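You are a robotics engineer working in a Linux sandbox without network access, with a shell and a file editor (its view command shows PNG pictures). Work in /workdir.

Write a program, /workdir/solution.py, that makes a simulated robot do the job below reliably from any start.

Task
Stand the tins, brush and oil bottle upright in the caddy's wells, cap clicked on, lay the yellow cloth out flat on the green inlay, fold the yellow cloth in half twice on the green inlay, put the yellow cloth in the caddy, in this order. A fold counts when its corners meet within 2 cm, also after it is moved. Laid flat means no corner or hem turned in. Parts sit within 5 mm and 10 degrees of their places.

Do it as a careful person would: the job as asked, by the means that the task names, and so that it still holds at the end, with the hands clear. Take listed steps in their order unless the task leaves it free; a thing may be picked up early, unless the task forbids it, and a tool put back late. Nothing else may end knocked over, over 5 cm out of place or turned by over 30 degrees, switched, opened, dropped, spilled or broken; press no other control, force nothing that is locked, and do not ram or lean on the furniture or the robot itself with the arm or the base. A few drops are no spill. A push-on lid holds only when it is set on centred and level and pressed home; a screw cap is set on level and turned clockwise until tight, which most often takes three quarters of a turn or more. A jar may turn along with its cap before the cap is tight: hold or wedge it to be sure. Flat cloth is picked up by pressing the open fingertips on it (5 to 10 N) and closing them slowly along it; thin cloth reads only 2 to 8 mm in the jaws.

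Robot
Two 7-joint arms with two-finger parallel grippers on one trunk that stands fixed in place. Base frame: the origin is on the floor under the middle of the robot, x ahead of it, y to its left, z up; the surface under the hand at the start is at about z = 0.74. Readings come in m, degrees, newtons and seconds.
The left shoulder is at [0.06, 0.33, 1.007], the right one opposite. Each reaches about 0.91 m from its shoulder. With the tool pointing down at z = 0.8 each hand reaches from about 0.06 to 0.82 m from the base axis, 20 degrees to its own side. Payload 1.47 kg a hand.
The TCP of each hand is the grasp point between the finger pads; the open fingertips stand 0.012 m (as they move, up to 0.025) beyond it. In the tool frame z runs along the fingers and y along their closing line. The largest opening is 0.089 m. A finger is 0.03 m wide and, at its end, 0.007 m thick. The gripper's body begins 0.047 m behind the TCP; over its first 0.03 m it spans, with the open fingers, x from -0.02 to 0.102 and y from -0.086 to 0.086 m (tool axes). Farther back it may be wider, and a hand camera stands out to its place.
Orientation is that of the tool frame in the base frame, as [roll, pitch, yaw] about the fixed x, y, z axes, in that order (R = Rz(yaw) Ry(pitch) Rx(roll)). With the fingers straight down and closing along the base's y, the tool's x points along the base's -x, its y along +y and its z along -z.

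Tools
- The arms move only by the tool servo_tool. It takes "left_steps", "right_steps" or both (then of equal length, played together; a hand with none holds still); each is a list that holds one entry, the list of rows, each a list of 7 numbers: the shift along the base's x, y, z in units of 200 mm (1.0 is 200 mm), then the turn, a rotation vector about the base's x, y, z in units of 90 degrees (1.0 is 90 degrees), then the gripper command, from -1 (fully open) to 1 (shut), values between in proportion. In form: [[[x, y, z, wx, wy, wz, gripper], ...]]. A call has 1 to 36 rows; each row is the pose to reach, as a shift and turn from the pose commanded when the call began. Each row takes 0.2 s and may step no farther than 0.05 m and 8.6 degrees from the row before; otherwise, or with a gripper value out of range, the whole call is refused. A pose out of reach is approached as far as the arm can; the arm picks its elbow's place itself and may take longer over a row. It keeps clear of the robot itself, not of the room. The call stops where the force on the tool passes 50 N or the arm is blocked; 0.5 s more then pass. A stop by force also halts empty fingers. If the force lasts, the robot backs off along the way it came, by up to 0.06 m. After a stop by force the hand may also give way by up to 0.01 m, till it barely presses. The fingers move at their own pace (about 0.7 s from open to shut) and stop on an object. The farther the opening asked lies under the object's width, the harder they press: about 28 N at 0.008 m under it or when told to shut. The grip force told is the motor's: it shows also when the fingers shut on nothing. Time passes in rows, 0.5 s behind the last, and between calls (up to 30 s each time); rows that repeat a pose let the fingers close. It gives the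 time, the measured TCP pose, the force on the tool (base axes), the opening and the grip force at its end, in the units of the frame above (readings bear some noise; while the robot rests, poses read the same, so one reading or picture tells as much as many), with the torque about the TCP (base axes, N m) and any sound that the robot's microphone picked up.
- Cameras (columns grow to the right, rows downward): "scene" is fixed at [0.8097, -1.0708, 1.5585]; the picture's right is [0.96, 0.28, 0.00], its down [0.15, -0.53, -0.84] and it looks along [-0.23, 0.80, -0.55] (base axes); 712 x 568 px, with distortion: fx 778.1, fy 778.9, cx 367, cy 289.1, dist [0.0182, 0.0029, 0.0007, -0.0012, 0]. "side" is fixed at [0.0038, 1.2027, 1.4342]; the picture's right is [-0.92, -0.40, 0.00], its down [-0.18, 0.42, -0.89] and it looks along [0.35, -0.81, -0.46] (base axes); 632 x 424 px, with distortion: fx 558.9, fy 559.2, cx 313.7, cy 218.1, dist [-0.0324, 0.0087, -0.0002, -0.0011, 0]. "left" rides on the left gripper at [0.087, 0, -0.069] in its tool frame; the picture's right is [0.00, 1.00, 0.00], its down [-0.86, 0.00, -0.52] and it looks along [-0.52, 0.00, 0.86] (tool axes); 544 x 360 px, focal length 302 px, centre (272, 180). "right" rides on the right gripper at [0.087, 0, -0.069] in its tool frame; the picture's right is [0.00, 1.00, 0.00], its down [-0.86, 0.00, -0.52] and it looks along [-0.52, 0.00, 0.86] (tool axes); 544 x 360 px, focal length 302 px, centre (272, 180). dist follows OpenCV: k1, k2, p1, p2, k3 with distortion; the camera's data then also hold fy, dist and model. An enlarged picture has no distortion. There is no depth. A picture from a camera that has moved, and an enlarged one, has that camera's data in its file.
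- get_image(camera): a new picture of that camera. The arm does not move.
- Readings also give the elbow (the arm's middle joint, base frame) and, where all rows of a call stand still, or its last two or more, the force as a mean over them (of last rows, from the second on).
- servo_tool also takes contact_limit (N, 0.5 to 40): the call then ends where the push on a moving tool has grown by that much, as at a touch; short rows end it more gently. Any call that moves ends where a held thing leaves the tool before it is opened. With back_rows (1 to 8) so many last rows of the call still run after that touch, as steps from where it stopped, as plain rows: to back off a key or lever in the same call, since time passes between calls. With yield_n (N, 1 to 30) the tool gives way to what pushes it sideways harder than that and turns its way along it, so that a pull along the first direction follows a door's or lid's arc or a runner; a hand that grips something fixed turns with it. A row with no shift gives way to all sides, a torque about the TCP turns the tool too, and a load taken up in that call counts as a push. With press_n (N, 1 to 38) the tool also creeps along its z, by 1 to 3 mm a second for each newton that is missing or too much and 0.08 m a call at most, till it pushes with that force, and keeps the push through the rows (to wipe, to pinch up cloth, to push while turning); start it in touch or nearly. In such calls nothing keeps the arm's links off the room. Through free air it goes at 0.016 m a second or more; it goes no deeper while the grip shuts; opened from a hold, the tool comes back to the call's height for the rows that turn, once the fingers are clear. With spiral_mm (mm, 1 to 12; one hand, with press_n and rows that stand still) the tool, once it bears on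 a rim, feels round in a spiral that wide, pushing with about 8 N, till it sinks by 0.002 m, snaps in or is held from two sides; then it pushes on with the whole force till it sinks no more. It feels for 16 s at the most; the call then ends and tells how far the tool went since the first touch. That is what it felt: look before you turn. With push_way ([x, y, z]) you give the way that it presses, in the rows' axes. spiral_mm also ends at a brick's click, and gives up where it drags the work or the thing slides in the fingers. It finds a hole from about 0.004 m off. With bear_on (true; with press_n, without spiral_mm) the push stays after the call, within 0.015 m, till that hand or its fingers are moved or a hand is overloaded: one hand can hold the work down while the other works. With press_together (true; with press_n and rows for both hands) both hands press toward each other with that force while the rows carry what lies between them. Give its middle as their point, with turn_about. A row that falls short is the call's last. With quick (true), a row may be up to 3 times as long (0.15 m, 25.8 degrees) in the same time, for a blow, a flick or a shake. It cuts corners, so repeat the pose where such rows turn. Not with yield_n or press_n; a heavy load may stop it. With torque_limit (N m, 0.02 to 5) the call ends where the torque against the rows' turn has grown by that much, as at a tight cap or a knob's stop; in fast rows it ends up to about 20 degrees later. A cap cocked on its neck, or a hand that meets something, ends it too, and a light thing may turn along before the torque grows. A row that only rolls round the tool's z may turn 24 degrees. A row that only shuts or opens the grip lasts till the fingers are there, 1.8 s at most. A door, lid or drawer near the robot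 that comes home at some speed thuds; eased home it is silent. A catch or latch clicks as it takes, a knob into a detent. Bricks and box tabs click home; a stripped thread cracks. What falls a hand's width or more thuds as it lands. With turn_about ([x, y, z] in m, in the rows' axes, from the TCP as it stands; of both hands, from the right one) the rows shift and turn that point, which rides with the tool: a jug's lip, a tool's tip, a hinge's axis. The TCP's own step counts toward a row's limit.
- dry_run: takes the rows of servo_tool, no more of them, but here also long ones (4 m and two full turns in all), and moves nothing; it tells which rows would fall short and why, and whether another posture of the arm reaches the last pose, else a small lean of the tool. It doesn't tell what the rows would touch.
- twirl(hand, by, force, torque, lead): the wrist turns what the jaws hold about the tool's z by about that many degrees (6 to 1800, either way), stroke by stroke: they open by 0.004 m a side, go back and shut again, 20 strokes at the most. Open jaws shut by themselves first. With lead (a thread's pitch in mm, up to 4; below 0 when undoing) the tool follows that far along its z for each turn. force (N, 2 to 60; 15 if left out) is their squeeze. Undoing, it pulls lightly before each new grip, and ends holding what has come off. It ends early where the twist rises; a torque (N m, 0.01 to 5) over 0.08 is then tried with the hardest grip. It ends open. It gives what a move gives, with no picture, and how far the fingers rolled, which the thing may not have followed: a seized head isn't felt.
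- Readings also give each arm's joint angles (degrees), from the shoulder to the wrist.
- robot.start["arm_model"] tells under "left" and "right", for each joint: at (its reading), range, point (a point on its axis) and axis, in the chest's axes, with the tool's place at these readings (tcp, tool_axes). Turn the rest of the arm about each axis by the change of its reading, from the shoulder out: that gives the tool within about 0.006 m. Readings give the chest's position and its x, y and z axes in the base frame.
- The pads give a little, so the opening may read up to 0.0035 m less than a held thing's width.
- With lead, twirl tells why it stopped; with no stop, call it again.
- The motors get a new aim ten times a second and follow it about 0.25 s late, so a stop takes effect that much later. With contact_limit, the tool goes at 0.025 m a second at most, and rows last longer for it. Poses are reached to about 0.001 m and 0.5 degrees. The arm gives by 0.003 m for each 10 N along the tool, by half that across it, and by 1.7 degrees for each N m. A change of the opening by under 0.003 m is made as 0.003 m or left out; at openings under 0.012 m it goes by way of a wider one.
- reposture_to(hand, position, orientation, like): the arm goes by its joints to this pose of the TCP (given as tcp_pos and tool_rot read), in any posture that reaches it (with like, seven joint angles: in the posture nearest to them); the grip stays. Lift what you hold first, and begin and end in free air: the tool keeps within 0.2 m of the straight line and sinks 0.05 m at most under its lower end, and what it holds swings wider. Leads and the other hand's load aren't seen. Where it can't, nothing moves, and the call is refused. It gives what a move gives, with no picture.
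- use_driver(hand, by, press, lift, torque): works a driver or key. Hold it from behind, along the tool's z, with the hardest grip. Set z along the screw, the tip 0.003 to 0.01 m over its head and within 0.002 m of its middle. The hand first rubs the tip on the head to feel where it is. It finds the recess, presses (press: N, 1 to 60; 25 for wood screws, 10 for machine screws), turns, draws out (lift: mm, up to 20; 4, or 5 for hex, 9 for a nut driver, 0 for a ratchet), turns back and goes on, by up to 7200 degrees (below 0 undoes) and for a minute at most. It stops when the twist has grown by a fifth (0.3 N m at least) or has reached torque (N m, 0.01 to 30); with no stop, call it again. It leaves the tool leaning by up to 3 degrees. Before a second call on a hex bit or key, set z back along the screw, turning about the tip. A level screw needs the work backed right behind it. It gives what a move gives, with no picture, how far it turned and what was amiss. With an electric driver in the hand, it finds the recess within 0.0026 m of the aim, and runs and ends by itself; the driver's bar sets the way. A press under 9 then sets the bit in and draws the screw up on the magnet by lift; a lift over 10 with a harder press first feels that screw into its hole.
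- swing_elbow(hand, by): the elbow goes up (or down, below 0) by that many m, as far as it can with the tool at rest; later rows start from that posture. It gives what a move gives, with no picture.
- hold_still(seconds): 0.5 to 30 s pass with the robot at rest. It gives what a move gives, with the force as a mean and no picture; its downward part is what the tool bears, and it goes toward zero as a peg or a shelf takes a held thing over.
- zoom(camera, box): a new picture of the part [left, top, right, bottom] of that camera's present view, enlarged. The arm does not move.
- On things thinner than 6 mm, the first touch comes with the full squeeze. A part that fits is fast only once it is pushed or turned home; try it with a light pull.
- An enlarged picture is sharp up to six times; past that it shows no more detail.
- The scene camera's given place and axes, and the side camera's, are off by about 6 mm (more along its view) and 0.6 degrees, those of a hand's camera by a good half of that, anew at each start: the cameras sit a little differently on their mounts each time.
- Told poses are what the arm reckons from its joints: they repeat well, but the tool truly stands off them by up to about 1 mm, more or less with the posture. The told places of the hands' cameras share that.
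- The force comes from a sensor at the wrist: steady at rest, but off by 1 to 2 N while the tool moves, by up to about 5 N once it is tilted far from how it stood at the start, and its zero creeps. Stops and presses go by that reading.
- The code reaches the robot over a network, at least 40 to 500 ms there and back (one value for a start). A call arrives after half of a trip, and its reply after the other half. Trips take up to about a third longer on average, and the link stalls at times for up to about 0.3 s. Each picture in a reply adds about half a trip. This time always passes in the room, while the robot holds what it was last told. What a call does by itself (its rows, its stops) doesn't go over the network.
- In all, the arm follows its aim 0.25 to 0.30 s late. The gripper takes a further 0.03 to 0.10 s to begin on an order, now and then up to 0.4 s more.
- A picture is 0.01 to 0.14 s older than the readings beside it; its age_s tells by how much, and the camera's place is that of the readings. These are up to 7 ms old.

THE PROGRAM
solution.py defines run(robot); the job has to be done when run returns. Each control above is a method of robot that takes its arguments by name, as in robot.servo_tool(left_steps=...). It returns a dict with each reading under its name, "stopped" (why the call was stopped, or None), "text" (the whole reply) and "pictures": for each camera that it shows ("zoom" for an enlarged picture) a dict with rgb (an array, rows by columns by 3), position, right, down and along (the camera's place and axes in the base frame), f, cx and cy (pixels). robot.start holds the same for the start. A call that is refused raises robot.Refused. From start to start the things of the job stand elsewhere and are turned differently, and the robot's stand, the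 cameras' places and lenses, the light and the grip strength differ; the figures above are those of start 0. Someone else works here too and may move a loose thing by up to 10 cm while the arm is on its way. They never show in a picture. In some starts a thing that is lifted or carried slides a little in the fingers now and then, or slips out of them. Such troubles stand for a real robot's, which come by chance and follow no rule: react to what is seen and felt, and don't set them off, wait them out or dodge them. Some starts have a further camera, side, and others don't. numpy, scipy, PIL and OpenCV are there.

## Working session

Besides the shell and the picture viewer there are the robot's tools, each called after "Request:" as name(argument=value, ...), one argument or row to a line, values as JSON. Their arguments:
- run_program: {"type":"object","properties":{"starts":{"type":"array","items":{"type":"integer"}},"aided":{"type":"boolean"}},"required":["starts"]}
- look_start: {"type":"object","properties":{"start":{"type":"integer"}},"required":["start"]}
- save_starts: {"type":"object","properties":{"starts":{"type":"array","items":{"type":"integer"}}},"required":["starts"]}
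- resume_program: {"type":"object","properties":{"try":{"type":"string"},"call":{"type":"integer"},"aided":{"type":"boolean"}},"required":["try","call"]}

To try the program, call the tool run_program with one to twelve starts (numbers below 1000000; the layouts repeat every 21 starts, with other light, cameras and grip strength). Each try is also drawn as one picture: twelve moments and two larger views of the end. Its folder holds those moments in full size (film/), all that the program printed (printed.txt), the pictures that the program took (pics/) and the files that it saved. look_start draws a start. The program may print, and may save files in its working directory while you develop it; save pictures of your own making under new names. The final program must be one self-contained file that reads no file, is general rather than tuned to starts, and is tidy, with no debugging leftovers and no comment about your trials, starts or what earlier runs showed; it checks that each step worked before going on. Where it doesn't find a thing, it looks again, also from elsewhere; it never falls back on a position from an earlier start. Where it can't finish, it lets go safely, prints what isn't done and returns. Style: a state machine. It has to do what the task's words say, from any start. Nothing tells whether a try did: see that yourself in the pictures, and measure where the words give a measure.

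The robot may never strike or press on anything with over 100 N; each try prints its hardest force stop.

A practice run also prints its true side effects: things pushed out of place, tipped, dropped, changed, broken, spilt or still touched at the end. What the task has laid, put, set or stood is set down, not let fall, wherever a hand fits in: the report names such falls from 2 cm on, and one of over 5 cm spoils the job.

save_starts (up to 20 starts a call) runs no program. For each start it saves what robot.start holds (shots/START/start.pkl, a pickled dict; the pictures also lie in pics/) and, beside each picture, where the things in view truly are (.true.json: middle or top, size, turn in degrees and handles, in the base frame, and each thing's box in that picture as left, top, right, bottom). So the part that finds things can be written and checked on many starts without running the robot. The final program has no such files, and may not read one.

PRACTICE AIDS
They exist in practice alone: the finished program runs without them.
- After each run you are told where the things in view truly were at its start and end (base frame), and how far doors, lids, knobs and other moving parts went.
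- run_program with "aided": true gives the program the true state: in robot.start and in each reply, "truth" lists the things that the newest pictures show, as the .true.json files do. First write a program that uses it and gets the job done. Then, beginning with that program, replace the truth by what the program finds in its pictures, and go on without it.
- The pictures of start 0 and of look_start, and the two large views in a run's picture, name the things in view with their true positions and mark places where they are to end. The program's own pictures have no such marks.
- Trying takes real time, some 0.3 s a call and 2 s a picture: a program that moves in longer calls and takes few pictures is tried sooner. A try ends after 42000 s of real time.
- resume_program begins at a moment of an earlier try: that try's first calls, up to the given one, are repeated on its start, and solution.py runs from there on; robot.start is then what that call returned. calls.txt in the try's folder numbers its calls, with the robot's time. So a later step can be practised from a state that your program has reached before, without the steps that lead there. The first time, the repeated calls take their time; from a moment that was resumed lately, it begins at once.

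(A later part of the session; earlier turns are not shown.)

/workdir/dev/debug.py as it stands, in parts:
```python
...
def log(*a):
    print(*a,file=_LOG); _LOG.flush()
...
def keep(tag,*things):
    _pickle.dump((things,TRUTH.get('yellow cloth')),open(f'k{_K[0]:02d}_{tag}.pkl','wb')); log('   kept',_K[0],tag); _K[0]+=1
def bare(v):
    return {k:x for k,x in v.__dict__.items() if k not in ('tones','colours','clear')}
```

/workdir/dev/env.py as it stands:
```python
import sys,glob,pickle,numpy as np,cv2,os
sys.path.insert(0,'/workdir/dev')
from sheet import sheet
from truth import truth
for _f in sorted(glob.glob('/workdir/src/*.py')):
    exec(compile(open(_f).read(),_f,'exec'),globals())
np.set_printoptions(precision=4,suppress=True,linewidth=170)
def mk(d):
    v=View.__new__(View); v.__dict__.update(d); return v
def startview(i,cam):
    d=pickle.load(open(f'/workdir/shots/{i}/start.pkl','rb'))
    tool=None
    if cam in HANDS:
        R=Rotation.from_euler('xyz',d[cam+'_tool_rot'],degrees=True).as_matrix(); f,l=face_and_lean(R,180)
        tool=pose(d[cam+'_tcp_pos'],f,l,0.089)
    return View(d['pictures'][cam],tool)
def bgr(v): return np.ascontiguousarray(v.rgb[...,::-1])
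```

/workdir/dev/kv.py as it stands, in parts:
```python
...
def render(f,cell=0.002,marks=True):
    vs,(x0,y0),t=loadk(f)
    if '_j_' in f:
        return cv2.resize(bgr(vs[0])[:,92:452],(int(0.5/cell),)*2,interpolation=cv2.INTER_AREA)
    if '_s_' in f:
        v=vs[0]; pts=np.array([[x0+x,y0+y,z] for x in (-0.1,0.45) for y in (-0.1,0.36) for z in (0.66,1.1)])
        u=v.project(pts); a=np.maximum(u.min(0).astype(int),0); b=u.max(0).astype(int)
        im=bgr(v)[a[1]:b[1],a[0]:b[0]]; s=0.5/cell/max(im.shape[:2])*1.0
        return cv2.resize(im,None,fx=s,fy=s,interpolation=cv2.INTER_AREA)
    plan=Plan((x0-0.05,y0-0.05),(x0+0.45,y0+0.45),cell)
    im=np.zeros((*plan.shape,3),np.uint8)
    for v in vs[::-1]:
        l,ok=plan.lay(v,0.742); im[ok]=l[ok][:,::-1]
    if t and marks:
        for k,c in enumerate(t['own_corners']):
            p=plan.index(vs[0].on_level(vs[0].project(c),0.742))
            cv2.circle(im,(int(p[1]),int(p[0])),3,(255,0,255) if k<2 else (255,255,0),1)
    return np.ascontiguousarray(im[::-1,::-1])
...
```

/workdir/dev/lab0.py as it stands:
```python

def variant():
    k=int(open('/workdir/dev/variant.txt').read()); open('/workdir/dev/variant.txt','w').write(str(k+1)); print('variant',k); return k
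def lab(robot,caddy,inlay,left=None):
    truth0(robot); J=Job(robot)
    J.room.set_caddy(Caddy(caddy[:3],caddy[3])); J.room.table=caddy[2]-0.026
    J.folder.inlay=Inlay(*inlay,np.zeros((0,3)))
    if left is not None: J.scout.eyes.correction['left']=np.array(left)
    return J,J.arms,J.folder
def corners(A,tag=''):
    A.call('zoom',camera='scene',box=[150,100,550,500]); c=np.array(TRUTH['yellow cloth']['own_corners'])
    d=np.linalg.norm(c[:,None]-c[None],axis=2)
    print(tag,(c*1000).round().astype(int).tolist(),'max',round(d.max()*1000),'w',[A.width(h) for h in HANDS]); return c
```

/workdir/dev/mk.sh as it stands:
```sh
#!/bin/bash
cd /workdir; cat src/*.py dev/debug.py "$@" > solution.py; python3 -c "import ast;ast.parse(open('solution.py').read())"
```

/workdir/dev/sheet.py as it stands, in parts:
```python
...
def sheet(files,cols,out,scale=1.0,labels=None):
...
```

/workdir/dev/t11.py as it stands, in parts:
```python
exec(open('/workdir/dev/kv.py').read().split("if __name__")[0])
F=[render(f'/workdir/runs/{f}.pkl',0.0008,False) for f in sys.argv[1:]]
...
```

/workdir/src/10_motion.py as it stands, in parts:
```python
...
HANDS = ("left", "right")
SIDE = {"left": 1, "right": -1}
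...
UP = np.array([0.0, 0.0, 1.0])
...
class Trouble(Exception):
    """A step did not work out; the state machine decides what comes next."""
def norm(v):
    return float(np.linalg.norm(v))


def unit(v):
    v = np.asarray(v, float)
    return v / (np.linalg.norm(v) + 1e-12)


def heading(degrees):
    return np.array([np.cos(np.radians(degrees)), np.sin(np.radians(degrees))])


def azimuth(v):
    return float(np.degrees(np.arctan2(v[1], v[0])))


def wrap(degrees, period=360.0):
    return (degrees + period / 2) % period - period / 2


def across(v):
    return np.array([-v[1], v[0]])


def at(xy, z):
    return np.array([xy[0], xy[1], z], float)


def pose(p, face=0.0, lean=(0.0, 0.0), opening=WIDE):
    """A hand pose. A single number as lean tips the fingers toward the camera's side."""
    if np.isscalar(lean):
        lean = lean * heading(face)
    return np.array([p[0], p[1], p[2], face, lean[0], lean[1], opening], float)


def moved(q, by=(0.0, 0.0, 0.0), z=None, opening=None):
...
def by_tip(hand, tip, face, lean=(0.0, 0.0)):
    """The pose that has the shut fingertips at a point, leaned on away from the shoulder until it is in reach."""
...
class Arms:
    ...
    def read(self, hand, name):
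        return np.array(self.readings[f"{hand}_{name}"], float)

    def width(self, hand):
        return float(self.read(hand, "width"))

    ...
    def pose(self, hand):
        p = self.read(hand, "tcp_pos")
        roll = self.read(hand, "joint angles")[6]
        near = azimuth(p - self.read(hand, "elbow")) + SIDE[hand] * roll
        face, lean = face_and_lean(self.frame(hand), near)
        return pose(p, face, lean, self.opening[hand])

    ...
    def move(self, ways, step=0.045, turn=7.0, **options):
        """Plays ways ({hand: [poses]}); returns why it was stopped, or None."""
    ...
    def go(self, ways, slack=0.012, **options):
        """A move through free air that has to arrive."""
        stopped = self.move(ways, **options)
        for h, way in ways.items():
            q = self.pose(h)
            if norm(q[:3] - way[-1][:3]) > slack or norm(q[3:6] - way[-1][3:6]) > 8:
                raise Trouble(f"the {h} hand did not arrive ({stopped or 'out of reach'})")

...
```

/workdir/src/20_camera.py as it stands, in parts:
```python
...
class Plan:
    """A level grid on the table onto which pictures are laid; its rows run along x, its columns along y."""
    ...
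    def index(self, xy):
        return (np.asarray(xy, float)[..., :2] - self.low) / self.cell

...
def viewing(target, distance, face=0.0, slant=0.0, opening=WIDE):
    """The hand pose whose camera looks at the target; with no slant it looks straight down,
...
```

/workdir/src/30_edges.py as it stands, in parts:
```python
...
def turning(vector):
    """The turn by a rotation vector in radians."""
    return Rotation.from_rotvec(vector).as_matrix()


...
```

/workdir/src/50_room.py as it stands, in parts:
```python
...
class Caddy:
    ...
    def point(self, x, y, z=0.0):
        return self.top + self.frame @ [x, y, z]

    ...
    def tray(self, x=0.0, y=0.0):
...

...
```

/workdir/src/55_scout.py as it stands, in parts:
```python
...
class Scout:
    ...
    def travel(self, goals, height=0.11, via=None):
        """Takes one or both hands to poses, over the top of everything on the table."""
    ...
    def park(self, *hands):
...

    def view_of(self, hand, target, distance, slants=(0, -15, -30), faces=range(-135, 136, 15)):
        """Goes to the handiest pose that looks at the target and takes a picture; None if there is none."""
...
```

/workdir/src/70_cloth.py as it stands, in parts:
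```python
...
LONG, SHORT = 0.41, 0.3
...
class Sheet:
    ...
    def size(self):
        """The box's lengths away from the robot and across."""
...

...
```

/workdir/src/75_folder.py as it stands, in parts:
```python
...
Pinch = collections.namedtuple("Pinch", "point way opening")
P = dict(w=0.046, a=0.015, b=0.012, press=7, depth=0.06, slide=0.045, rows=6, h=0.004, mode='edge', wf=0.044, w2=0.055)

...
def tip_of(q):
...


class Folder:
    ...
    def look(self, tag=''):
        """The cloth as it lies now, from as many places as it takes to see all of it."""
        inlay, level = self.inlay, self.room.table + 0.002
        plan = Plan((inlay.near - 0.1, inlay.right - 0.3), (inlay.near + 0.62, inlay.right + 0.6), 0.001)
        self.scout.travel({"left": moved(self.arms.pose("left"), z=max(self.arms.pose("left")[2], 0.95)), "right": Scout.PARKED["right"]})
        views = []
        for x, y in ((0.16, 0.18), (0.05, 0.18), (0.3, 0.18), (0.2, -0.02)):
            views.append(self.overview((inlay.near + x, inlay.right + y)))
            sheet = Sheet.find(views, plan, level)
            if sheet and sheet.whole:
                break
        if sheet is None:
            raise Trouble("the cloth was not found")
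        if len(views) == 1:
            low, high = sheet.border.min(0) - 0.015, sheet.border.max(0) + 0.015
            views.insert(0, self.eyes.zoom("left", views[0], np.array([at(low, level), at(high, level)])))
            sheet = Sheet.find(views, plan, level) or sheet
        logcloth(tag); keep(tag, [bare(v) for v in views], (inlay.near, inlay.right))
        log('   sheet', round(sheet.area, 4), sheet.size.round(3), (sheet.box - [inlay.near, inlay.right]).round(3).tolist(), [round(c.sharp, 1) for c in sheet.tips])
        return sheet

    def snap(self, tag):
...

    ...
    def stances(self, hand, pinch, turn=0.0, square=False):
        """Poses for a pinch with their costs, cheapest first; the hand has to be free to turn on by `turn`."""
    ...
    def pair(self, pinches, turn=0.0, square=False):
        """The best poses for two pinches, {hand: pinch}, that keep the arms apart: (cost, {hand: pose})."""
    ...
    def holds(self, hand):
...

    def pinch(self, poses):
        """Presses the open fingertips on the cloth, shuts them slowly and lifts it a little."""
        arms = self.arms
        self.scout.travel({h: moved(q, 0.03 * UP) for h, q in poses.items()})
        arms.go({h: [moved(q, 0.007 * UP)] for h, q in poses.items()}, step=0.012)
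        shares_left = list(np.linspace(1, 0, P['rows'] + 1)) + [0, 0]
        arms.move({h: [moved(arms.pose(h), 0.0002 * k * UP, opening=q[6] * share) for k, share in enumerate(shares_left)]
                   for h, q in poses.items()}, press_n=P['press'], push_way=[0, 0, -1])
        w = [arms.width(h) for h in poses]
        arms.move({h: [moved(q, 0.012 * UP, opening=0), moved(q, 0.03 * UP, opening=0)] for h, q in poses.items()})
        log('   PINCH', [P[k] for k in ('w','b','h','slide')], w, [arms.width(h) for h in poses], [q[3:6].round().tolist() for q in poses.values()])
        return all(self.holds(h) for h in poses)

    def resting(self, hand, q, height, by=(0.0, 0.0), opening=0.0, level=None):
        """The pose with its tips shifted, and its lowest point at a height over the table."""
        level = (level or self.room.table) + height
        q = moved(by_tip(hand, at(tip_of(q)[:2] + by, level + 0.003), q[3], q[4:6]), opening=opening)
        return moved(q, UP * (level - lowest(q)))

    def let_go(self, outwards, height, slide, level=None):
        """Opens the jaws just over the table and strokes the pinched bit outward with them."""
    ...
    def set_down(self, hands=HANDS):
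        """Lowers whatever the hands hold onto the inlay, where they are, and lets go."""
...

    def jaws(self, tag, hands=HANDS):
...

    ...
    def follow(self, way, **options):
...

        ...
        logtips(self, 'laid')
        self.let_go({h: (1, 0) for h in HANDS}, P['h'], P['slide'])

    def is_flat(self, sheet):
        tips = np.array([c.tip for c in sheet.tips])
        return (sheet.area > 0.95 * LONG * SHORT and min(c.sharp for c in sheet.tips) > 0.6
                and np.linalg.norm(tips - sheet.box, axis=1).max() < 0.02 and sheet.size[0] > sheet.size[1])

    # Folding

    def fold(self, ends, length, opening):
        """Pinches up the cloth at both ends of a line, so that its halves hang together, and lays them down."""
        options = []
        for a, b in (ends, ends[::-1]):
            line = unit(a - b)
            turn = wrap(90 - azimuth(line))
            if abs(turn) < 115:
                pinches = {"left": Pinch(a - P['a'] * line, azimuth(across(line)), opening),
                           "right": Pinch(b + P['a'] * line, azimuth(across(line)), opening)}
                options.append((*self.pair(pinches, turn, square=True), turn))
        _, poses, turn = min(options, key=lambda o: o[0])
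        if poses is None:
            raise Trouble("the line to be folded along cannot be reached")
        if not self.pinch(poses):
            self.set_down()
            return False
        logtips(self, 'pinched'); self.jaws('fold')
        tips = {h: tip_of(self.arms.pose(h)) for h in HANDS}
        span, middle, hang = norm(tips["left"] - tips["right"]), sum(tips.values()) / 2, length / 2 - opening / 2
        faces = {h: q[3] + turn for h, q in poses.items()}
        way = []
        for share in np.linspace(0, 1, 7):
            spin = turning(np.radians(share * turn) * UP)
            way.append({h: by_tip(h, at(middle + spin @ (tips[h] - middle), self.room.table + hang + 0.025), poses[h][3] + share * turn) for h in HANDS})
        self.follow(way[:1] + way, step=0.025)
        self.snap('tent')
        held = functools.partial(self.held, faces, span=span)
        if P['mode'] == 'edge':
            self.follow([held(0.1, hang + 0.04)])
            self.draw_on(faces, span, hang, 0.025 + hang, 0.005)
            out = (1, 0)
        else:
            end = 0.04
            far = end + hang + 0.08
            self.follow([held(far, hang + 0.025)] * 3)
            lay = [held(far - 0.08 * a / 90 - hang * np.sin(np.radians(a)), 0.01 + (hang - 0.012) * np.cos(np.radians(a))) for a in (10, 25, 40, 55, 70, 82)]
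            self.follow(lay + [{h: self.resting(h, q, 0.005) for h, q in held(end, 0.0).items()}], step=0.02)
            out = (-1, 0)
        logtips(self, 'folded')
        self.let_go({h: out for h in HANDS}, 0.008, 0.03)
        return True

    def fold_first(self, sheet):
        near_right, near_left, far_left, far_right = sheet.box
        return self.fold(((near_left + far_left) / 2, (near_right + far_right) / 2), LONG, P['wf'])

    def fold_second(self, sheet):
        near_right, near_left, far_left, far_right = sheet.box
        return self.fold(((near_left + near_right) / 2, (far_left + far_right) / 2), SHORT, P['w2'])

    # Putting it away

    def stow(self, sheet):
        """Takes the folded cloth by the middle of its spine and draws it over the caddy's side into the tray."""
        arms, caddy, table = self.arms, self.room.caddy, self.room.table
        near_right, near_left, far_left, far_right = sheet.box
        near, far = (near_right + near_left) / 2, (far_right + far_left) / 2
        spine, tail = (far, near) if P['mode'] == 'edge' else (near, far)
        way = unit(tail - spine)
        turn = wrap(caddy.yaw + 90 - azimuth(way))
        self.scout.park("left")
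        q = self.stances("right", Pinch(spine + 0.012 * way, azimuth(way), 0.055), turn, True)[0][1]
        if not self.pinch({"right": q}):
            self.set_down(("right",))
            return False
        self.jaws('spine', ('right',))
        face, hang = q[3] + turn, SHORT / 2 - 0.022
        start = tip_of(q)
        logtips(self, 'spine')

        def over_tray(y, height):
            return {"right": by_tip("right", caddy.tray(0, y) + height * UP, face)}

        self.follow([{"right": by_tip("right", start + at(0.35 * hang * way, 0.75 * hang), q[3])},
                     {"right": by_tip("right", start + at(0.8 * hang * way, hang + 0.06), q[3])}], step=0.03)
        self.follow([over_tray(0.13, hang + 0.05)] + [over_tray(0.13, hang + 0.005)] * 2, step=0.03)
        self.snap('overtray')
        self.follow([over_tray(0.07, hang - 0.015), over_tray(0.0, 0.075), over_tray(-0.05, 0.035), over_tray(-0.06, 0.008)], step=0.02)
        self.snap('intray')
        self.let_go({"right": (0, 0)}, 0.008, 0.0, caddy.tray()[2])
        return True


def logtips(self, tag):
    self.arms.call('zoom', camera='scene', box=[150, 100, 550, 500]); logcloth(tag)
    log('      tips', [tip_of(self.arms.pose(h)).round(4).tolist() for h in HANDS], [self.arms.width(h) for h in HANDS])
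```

View /workdir/dev/a.png

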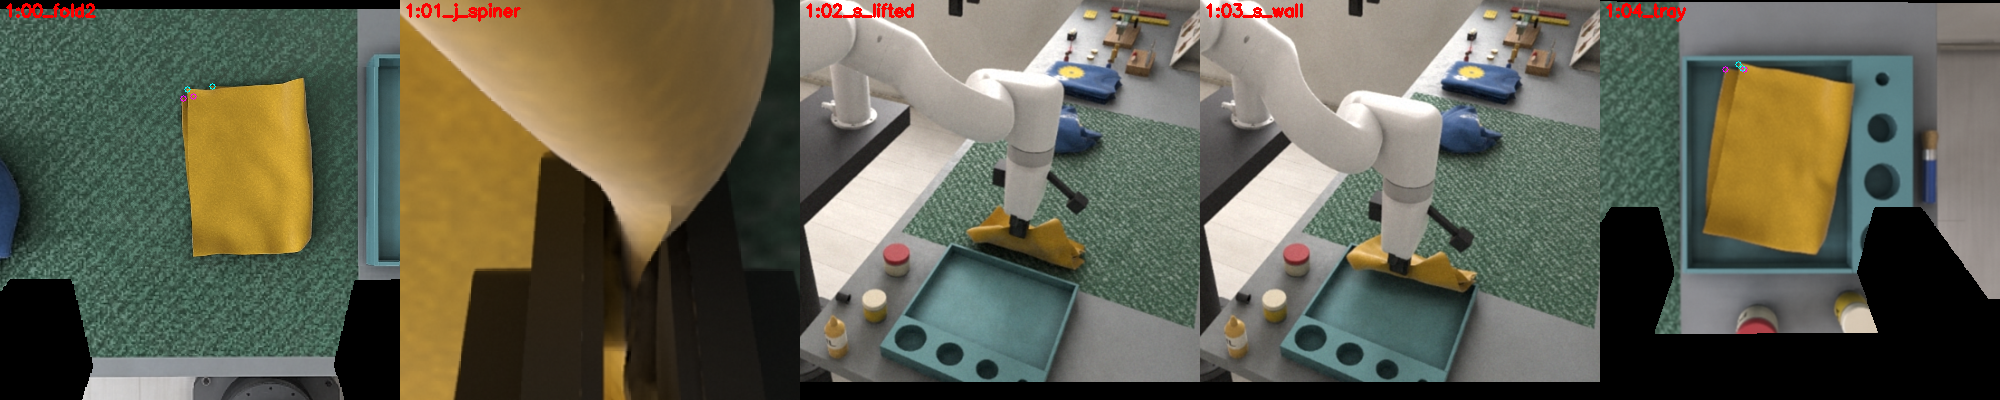

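```bash
cd /workdir && grep -n -B3 -E 'kept (6) ' runs/011_start5/log.txt | cut -c1-200; grep -A1 -E '^   (caddy|left|inlay)' runs/011_start5/log.txt | grep -v '^#' | cut -c1-200; python - <<'EOF'
s=open('/workdir/src/75_folder.py').read()
a=s.index('    # Folding'); b=s.index('def logtips')
new='''    # Folding

    def fold(self, ends, length, opening, press, steer):
        """Pinches up the cloth at both ends of a line, so that its halves hang together, and draws them
        over the table's edge onto the inlay; with `steer`, on round a bend until the fold faces the caddy."""
        options = []
        for a, b in (ends, ends[::-1]):
            line = unit(a - b)
            turn = wrap(90 - azimuth(line))
            if abs(turn) < 115:
                pinches = {"left": Pinch(a - P['af'] * line, azimuth(across(line)), opening),
                           "right": Pinch(b + P['af'] * line, azimuth(across(line)), opening)}
                options.append((*self.pair(pinches, turn, square=True), turn))
        _, poses, turn = min(options, key=lambda o: o[0])
        if poses is None:
            raise Trouble("the line to be folded along cannot be reached")
        if not self.pinch(poses, press):
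            self.set_down()
            return False
        logtips(self, 'pinched'); self.jaws('fold')
        inlay, table, hang = self.inlay, self.room.table, length / 2 - opening / 2
        tips = {h: tip_of(self.arms.pose(h)) for h in HANDS}
        middle = sum(tips.values())[:2] / 2

        def held(xy, height, by):
            spin = turning(np.radians(by) * UP)
            return {h: by_tip(h, at(xy + (spin @ (tips[h] - at(middle, 0)))[:2], table + height), poses[h][3] + by,
                              (spin @ at(poses[h][4:6], 0))[:2]) for h in HANDS}

        y = inlay.right + 0.27 if steer else inlay.middle(SHORT)
        before, low = np.array([inlay.near - 0.06, y]), max(hang - 0.06, 0.06)
        self.follow([held(middle, hang + 0.03, 0)]
                    + [held(middle + share * (before - middle), hang + 0.03, share * turn) for share in np.linspace(0, 1, 6)]
                    + [held(before, low, turn)] * 3, step=0.025)
        logtips(self, 'hang')
        over = inlay.near - 0.02 + hang
        way = [held((inlay.near + 0.2 * hang, y), 0.6 * low, turn), held((over, y), 0.025, turn)]
        if steer:
            radius, x = 0.1, self.room.caddy.tray()[0]
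            centre = np.array([over + 0.03, y - radius])
            way += [held(centre + radius * heading(90 - a), 0.02, turn - a) for a in range(0, 91, 15)]
            end, turn = (x, np.clip(0, inlay.right + 0.06, inlay.right + 0.09)), turn - 90
        else:
            end = (over + 0.05, y)
        last = held(end, 0.015, turn)
        self.follow(way + [last, {h: self.resting(h, q, 0.008) for h, q in last.items()}], step=0.02)
        logtips(self, 'folded')
        self.let_go({h: (0, -1) if steer else (1, 0) for h in HANDS}, 0.012, 0.02)
        return True

    def fold_first(self, sheet):
        near_right, near_left, far_left, far_right = sheet.box
        return self.fold(((near_left + far_left) / 2, (near_right + far_right) / 2), LONG, P['wf'], 7, False)

    def fold_second(self, sheet):
        near_right, near_left, far_left, far_right = sheet.box
        return self.fold(((near_left + near_right) / 2, (far_left + far_right) / 2), SHORT, P['w2'], P['press2'], True)

    # Putting it away

    def stow(self, sheet):
        """Takes the folded cloth by the middle of its spine and draws it over the caddy's side into the tray."""
        arms, caddy, table = self.arms, self.room.caddy, self.room.table
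        near_right, near_left, far_left, far_right = sheet.box
        spine = (near_right + far_right) / 2
        way = unit((near_left + far_left) / 2 - spine)
        turn = wrap(caddy.yaw + 90 - azimuth(way))
        self.scout.park("left")
        q = self.stances("right", Pinch(spine + (P['inner'] + P['outer']) / 2 * way, azimuth(way), P['inner'] - P['outer']), turn, True)[0][1]
        if not self.pinch({"right": q}, P['press3'], at(P['stay'] * way * q[6] / 2, 0), 0.012):
            self.set_down(("right",))
            return False
        self.jaws('spine', ('right',)); logtips(self, 'spine')
        lean = (turning(np.radians(turn) * UP) @ at(q[4:6], 0))[:2]

        def over(y, height):
            return {"right": by_tip("right", at(caddy.point(0, y), table + height), q[3] + turn, lean)}

        self.follow([over(0.16, P['lift']), over(0.06, P['lift']), over(0.0, P['lift'] - 0.01), over(-0.025, 0.025), over(-0.028, 0.016)], step=0.015)
        self.let_go({"right": (0, 0)}, 0.01, 0.0, caddy.tray()[2])
        return True


'''
s=s[:a]+new+s[b:]
a=s.index('    def pinch(self'); b=s.index('    def resting')
s=s[:a]+'''    def pinch(self, poses, press=7, drift=np.zeros(3), lift=0.025):
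        """Presses the open fingertips on the cloth, shuts them slowly and lifts it a little."""
        arms, down = self.arms, [0, 0, -1]
        self.scout.travel({h: moved(q, 0.03 * UP) for h, q in poses.items()})
        arms.go({h: [moved(q, 0.008 * UP)] for h, q in poses.items()}, step=0.012)
        if P['pre']:
            arms.move({h: [arms.pose(h)] * 2 for h in poses}, press_n=press, push_way=down)
        shut = list(np.linspace(0, 1, P['rows'] + 1)) + [1, 1]
        arms.move({h: [moved(arms.pose(h), share * drift, opening=q[6] * (1 - share)) for share in shut]
                   for h, q in poses.items()}, press_n=press, push_way=down)
        w = [arms.width(h) for h in poses]
        arms.move({h: [arms.pose(h)] * 3 for h in poses}, press_n=3, push_way=down)
        w2 = [arms.width(h) for h in poses]
        arms.move({h: [moved(arms.pose(h), share * lift * UP) for share in (0.4, 1)] for h in poses})
        log('   PINCH', press, w, w2, [arms.width(h) for h in poses], [q[3:].round(3).tolist() for q in poses.values()])
        return all(self.holds(h) for h in poses)

'''+s[b:]
s=s.replace("rows=6, h=0.004, mode='edge', wf=0.044, w2=0.055)","rows=8, h=0.004, mode='edge', wf=0.044, w2=0.07, af=0.018, press2=12, press3=12, inner=0.035, outer=-0.01, stay=1, lift=0.07, pre=1)")
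open('/workdir/src/75_folder.py','w').write(s)
EOF
cat >> dev/lab0.py <<'EOF'
def logtips(self,tag): corners(self.arms,'  '+tag)
EOF
```

```text
100-#71 servo_tool t=165.3 real2  n6 L[0.7189, 0.0009, 1.1169][0, 31, 0] F[-0.6, -0.5, 0.4] w0.0888 g0.0
101-#72 get_image t=None real1 {'camera': 'left'}
102-   CLOTH round2 [[0.505, -0.173, 0.741], [0.496, 0.122, 0.743], [0.896, 0.127, 0.769], [0.912, -0.142, 0.741]] 0.98 0.769 sides [0.295 0.401 0.271 0.408]
103:   kept 6 round2
   caddy [ 0.69806704 -0.31924874  0.76544304] -0.043895191237455285 0.9881925522252498 [-0.00037565  0.00194931 -0.00202443 -0.00470114 -0.00357211  0.00052929]
--
   left 2 0.9930555555555556 [-3.92092796e-03  3.05936877e-04  1.98857567e-03 -2.10695824e-03
 -2.98710713e-05  2.89109664e-03]
--
   inlay 0.45699999999999996 -0.179 0.244 49 {'name': 'green inlay', 'top': [0.738, 0.177, 0.74], 'size': [0.71, 0.56], 'yaw': -90.0}
PARAMS {'w': 0.046, 'a': 0.015, 'b': 0.012, 'press': 7, 'depth': 0.06, 'slide': 0.045, 'rows': 6, 'h': 0.002, 'mode': 'edge', 'wf': 0.044, 'w2': 0.055}
```

```bash
cd /workdir && cat > dev/l6.py <<'EOF'
def run(robot):
    k=variant()
    J,A,F=lab(robot,(0.6981,-0.3192,0.7654,-0.04),(0.457,-0.179,0.244),[-3.92e-03,3.06e-04,1.989e-03,-2.107e-03,-3e-05,2.891e-03])
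    P.update([{},dict(w2=0.06,press2=7,stay=0),dict(press2=16,wf=0.055,press3=7)][k])
    for step in (F.fold_first,F.fold_second,F.stow):
        sheet=F.look(step.__name__); corners(A,f'{step.__name__} {sheet.size.round(4)}')
        step(sheet)
    v=F.scout.view_of('right',J.room.caddy.tray(),0.35); keep('tray',[bare(v)],(F.inlay.near,F.inlay.right-0.35)); corners(A,'end')
EOF
echo 0 > dev/variant.txt; dev/mk.sh dev/lab0.py dev/l6.py
```

```text
(no output)
```

Request:
resume_program(
  try="011_start5",
  call=71,
  aided=true,
)

```text
start 5: the program ran to its end; ended at 311 s after 65 calls; force stops 0; side effects: none; picture: runs/023_start5/film.png
truly, at the start (base frame, m): polish tin middle [0.492, -0.244, 0.762], turned -87.0 degrees; wax tin middle [0.459, -0.33, 0.762], turned -12.0 degrees; oil bottle middle [0.525, -0.349, 0.782], turned 143.0 degrees; dusting brush middle [0.5, -0.144, 0.748], turned 35.0 degrees; black bottle cap middle [0.504, -0.458, 0.749], turned 160.0 degrees; yellow cloth middle [0.699, 0.022, 0.756], its own corners [[0.645, 0.07, 0.741], [0.58, 0.041, 0.757], [0.754, -0.099, 0.743], [0.743, 0.064, 0.742]], 23% lying open; green inlay top [0.738, 0.177, 0.74], turned -90.0 degrees; caddy top [0.698, -0.288, 0.745], turned -90.0 degrees; caddy middle [0.698, -0.32, 0.753], turned -90.0 degrees
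truly, at the end (base frame, m): polish tin middle [0.492, -0.244, 0.762], turned -87.0 degrees; wax tin middle [0.459, -0.33, 0.762], turned -12.0 degrees; oil bottle middle [0.525, -0.349, 0.782], turned 143.0 degrees; dusting brush middle [0.695, -0.484, 0.748], turned -31.0 degrees; black bottle cap middle [0.504, -0.458, 0.749], turned 160.0 degrees; yellow cloth middle [0.693, -0.286, 0.75], its own corners [[0.591, -0.219, 0.746], [0.598, -0.225, 0.754], [0.602, -0.2, 0.752], [0.596, -0.22, 0.747]], 27% lying open; green inlay top [0.738, 0.177, 0.74], turned -90.0 degrees; caddy top [0.698, -0.288, 0.745], turned -90.0 degrees; caddy middle [0.698, -0.32, 0.753], turned -90.0 degrees; blue t-shirt middle [0.645, 0.332, 0.762], its own corners (two of the hem, then the upper outer ends) [[0.594, 0.309, 0.743], [0.649, 0.338, 0.742], [0.679, 0.27, 0.741], [0.601, 0.447, 0.741]], the middle of its top edge [0.69, 0.367, 0.742], 22% lying open
variant 0
fold_first [0.4138 0.2994] [[505, -173, 741], [496, 122, 743], [896, 127, 769], [912, -142, 741]] max 494 w [0.0888, 0.0888]
  pinched [[521, -172, 741], [511, 122, 743], [881, 136, 759], [893, -146, 741]] max 474 w [0.0024, 0.0024]
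  hang [[383, -142, 669], [373, 148, 673], [412, 151, 671], [389, -133, 676]] max 294 w [0.0024, 0.0024]
  folded [[481, -141, 749], [484, 154, 745], [487, 159, 746], [486, -135, 745]] max 300 w [0.0024, 0.0024]
fold_second [0.213  0.3035] [[481, -141, 749], [484, 154, 745], [487, 159, 746], [486, -135, 745]] max 300 w [0.0888, 0.0883]
  pinched [[480, -104, 747], [487, 120, 745], [495, 136, 746], [487, -100, 744]] max 240 w [0.0036, 0.0041]
  hang [[410, -10, 678], [381, -8, 678], [402, 2, 659], [406, -1, 682]] max 30 w [0.0036, 0.0041]
  folded [[596, 19, 741], [601, 30, 747], [608, 45, 745], [602, 16, 742]] max 30 w [0.0041, 0.0043]
stow [0.2185 0.1528] [[597, 21, 741], [601, 32, 747], [608, 47, 745], [603, 19, 742]] max 29 w [0.0888, 0.0888]
  spine [[593, 20, 741], [598, 32, 747], [603, 47, 745], [600, 19, 743]] max 29 w [0.0888, 0.0104]
end [[591, -219, 746], [598, -225, 754], [602, -200, 752], [596, -220, 747]] max 25 w [0.0888, 0.0888]
```

```bash
cd /workdir && R=$(ls runs | tail -n 1); python dev/kv.py $R '.' 6 0.0015; grep PINCH runs/$R/log.txt
```

```text
   PINCH 7 [0.0052, 0.0024] [0.0024, 0.0024] [0.0024, 0.0024] [[-87.147, 0.0, -0.0, 0.044], [92.853, -0.0, 0.0, 0.044]]
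   PINCH 12 [0.0064, 0.0041] [0.0036, 0.0041] [0.0036, 0.0041] [[-0.27, 0.0, -0.0, 0.07], [-0.27, 24.0, -0.113, 0.07]]
   PINCH 12 [0.0104] [0.0104] [0.0104] [[-1.157, 0.0, -0.0, 0.045]]
```

View /workdir/dev/a.png

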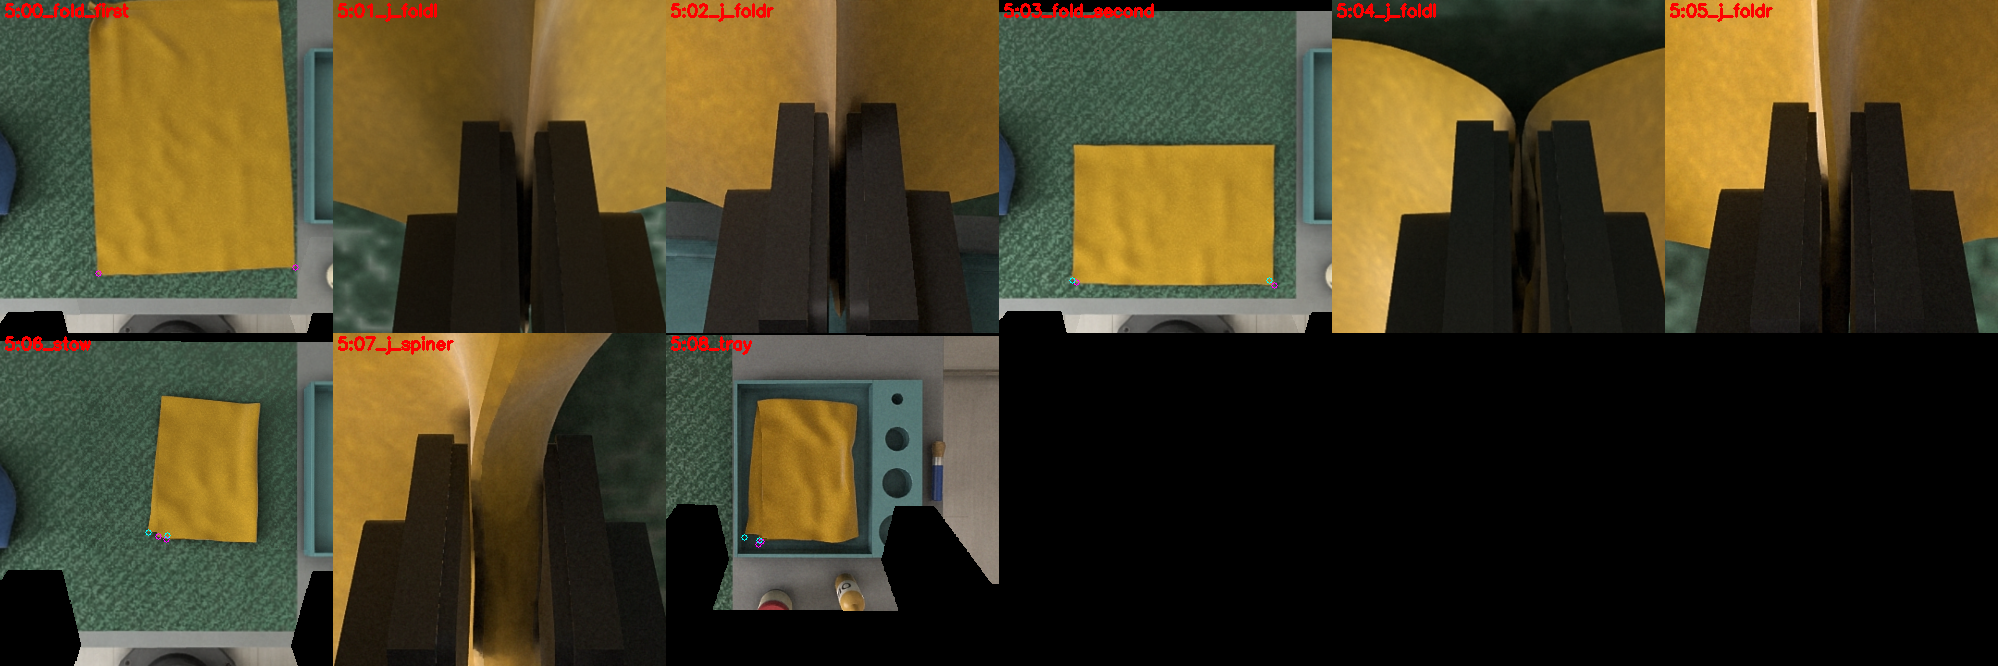

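```bash
cd /workdir && cat > dev/l7.py <<'EOF'
def round_(F,sheet,mode,b,w=0.046,inward=0):
    A,inlay,table=F.arms,F.inlay,F.room.table
    nr,nl,fl,fr=sheet.box; line=unit(nl-nr); ahead=unit(fl-nl); turn=wrap(90-azimuth(line))
    tr,tl=sheet.tips[0].tip,sheet.tips[1].tip
    _,poses=F.pair({'left':Pinch(tl-0.015*line+b*ahead,azimuth(ahead),w),'right':Pinch(tr+0.015*line+b*ahead,azimuth(ahead),w)},turn,True)
    F.pinch(poses); corners(A,' pinched'); F.jaws('p',('left',))
    faces={h:q[3]+turn for h,q in poses.items()}
    span=norm(tip_of(poses['left'])-tip_of(poses['right']))-0.002-inward*0.0003
    y=inlay.middle(0.3)
    def held(x,height,lean=0):
        return {h: by_tip(h, np.array([inlay.near + x, y + SIDE[h] * span / 2, table + height]), faces[h],(lean,-SIDE[h]*inward)) for h in HANDS}
    hang=0.41-b-w/2
    F.follow([held(0.1,0.2),held(0.1,0.42),held(-0.06,0.43),held(-0.06,hang-0.05),held(-0.06,hang-0.05)])
    end=hang+0.012
    if mode=='high':
        F.follow([held(0.1,0.22),held(0.25,0.1),held(end-0.02,0.045,-20)],step=0.03); corners(A,' laid')
        A.move({h:[moved(A.pose(h),opening=0.03),moved(A.pose(h),(0.015,0,0.01),opening=0.03),moved(A.pose(h),(0.015,0,0.06),opening=0.03)] for h in HANDS})
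    if mode=='low':
        F.follow([held(0.1,0.22),held(0.25,0.06),held(end-0.025,0.02),{h:F.resting(h,q,0.005) for h,q in held(end,0).items()}],step=0.03); corners(A,' laid')
        F.let_go({h:(1,0) for h in HANDS},0.005,0.05)
    if mode=='back':
        F.follow([held(0.1,0.25),held(0.3,0.2),held(0.4,0.36),held(0.47,hang+0.03),held(0.47,hang+0.03),held(0.47,hang+0.03)],step=0.03)
        F.snap('far')
        x=0.015+b+w/2
        F.follow([held(0.42,hang-0.01),held(0.3,hang-0.07),held(0.17,0.2),held(x+0.035,0.07),held(x+0.005,0.025),{h:F.resting(h,q,0.004) for h,q in held(x,0).items()}],step=0.03); corners(A,' laid')
        A.move({h:[A.pose(h)]*2 for h in HANDS},press_n=7,push_way=[0,0,-1])
        A.move({h:[moved(A.pose(h),(-s*w/2,0,0),opening=s*w) for s in np.linspace(0.15,1.05,8)] for h in HANDS},press_n=7,push_way=[0,0,-1])
        A.move({h:[moved(A.pose(h),0.05*UP)] for h in HANDS})
def run(robot):
    k=variant()
    J,A,F=lab(robot,(0.6981,-0.3192,0.7654,-0.04),(0.457,-0.179,0.244),[-3.92e-03,3.06e-04,1.989e-03,-2.107e-03,-3e-05,2.891e-03])
    plan=[[('back',0.031),('back',0.031),('high',0.014),('high',0.014,0.046,10)],[('low',0.014,0.046,10),('low',0.014,0.046,10),('low',0.006,0.05),('back',0.031)]][k]
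    for v in plan+[None]:
        sheet=F.look('round'); corners(A,f'{sheet.size.round(4)} {TRUTH["yellow cloth"]["lies_open"]} next {v}')
        if v: round_(F,sheet,*v)
EOF
python - <<'EOF'
s=open('/workdir/dev/kv.py').read()
s=s.replace("plan=Plan((x0-0.05,y0-0.05),(x0+0.45,y0+0.45),cell)","plan=Plan((x0-0.02,y0-0.06),(x0+0.48,y0+0.44),cell)")
open('/workdir/dev/kv.py','w').write(s)
s=open('/workdir/src/75_folder.py').read()
s=s.replace('''        self.scout.travel({"left": moved(self.arms.pose("left"), z=max(self.arms.pose("left")[2], 0.95)), "right": Scout.PARKED["right"]})
''','''        self.scout.travel({"left": viewing((inlay.near + 0.16, inlay.right + 0.18, level), 0.48), "right": Scout.PARKED["right"]})
''')
open('/workdir/src/75_folder.py','w').write(s)
EOF
echo 0 > dev/variant.txt; dev/mk.sh dev/lab0.py dev/l7.py
```

```text
(no output)
```

Request:
resume_program(
  try="011_start5",
  call=71,
  aided=true,
)

```text
start 5: the program ran to its end; ended at 367 s after 91 calls; force stops 0; side effects: none; picture: runs/024_start5/film.png
truly, at the start (base frame, m): polish tin middle [0.492, -0.244, 0.762], turned -87.0 degrees; wax tin middle [0.459, -0.33, 0.762], turned -12.0 degrees; oil bottle middle [0.525, -0.349, 0.782], turned 143.0 degrees; dusting brush middle [0.5, -0.144, 0.748], turned 35.0 degrees; black bottle cap middle [0.504, -0.458, 0.749], turned 160.0 degrees; yellow cloth middle [0.699, 0.022, 0.756], its own corners [[0.645, 0.07, 0.741], [0.58, 0.041, 0.757], [0.754, -0.099, 0.743], [0.743, 0.064, 0.742]], 23% lying open; green inlay top [0.738, 0.177, 0.74], turned -90.0 degrees; caddy top [0.698, -0.288, 0.745], turned -90.0 degrees; caddy middle [0.698, -0.32, 0.753], turned -90.0 degrees
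truly, at the end (base frame, m): polish tin middle [0.492, -0.244, 0.762], turned -87.0 degrees; wax tin middle [0.459, -0.33, 0.762], turned -12.0 degrees; oil bottle middle [0.525, -0.349, 0.782], turned 143.0 degrees; dusting brush middle [0.695, -0.484, 0.748], turned -31.0 degrees; black bottle cap middle [0.504, -0.458, 0.749], turned 160.0 degrees; yellow cloth middle [0.652, 0.006, 0.741], its own corners [[0.446, -0.139, 0.741], [0.452, 0.156, 0.741], [0.825, 0.152, 0.747], [0.804, -0.142, 0.751]], 93% lying open; green inlay top [0.738, 0.177, 0.74], turned -90.0 degrees; caddy top [0.698, -0.288, 0.745], turned -90.0 degrees
variant 0
[0.4137 0.2995] 0.98 next ('back', 0.031) [[505, -173, 741], [496, 122, 743], [896, 127, 769], [912, -142, 741]] max 494 w [0.0888, 0.0888]
 pinched [[530, -172, 750], [520, 124, 751], [889, 135, 759], [900, -148, 741]] max 472 w [0.0024, 0.0024]
 laid [[512, -141, 741], [511, 153, 741], [881, 142, 753], [866, -147, 741]] max 465 w [0.0024, 0.0024]
[0.4111 0.3018] 0.96 next ('back', 0.031) [[481, -142, 741], [478, 152, 741], [881, 142, 753], [866, -147, 741]] max 491 w [0.0888, 0.0888]
 pinched [[504, -142, 751], [505, 152, 750], [870, 134, 752], [848, -155, 741]] max 460 w [0.0024, 0.0041]
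 laid [[511, -141, 741], [512, 151, 741], [871, 121, 751], [834, -170, 741]] max 455 w [0.0024, 0.0041]
[0.3997 0.3041] 0.9 next ('high', 0.014) [[470, -141, 741], [472, 150, 741], [866, 109, 752], [820, -178, 741]] max 478 w [0.0864, 0.0872]
 pinched [[480, -131, 742], [486, 146, 764], [859, 95, 751], [803, -187, 741]] max 460 w [0.0024, 0.0024]
 laid [[816, -129, 757], [822, 147, 781], [460, 149, 746], [475, -146, 752]] max 455 w [0.0024, 0.0024]
[0.3881 0.3012] 0.91 next ('high', 0.014, 0.046, 10) [[792, -132, 743], [829, 151, 745], [460, 149, 746], [474, -146, 752]] max 463 w [0.0888, 0.0888]
 pinched [[810, -145, 756], [810, 147, 745], [474, 145, 765], [484, -141, 782]] max 444 w [0.0024, 0.002]
 laid [[446, -139, 741], [452, 156, 741], [822, 146, 782], [818, -140, 796]] max 474 w [0.0024, 0.002]
[0.397  0.3013] 0.93 next None [[446, -139, 741], [452, 156, 741], [825, 152, 747], [804, -142, 751]] max 478 w [0.0888, 0.0888]
```

```bash
cd /workdir && R=$(ls runs | tail -n 1); python dev/kv.py $R '.' 6 0.0015; grep PINCH runs/$R/log.txt
```

```text
   PINCH 7 [0.0024, 0.0024] [0.0024, 0.0024] [0.0024, 0.0024] [[-87.025, 0.0, -0.0, 0.046], [92.975, -0.0, 0.0, 0.046]]
   PINCH 7 [0.0024, 0.0043] [0.0024, 0.0043] [0.0024, 0.0041] [[-90.972, -0.0, -0.0, 0.046], [89.028, 0.0, 0.0, 0.046]]
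   PINCH 7 [0.0043, 0.0032] [0.0024, 0.0028] [0.0024, 0.0024] [[-96.808, -0.0, -0.0, 0.046], [83.192, 0.0, 0.0, 0.046]]
   PINCH 7 [0.0056, 0.002] [0.0024, 0.002] [0.0024, 0.002] [[-89.244, 0.0, -0.0, 0.046], [90.756, -0.0, 0.0, 0.046]]
```

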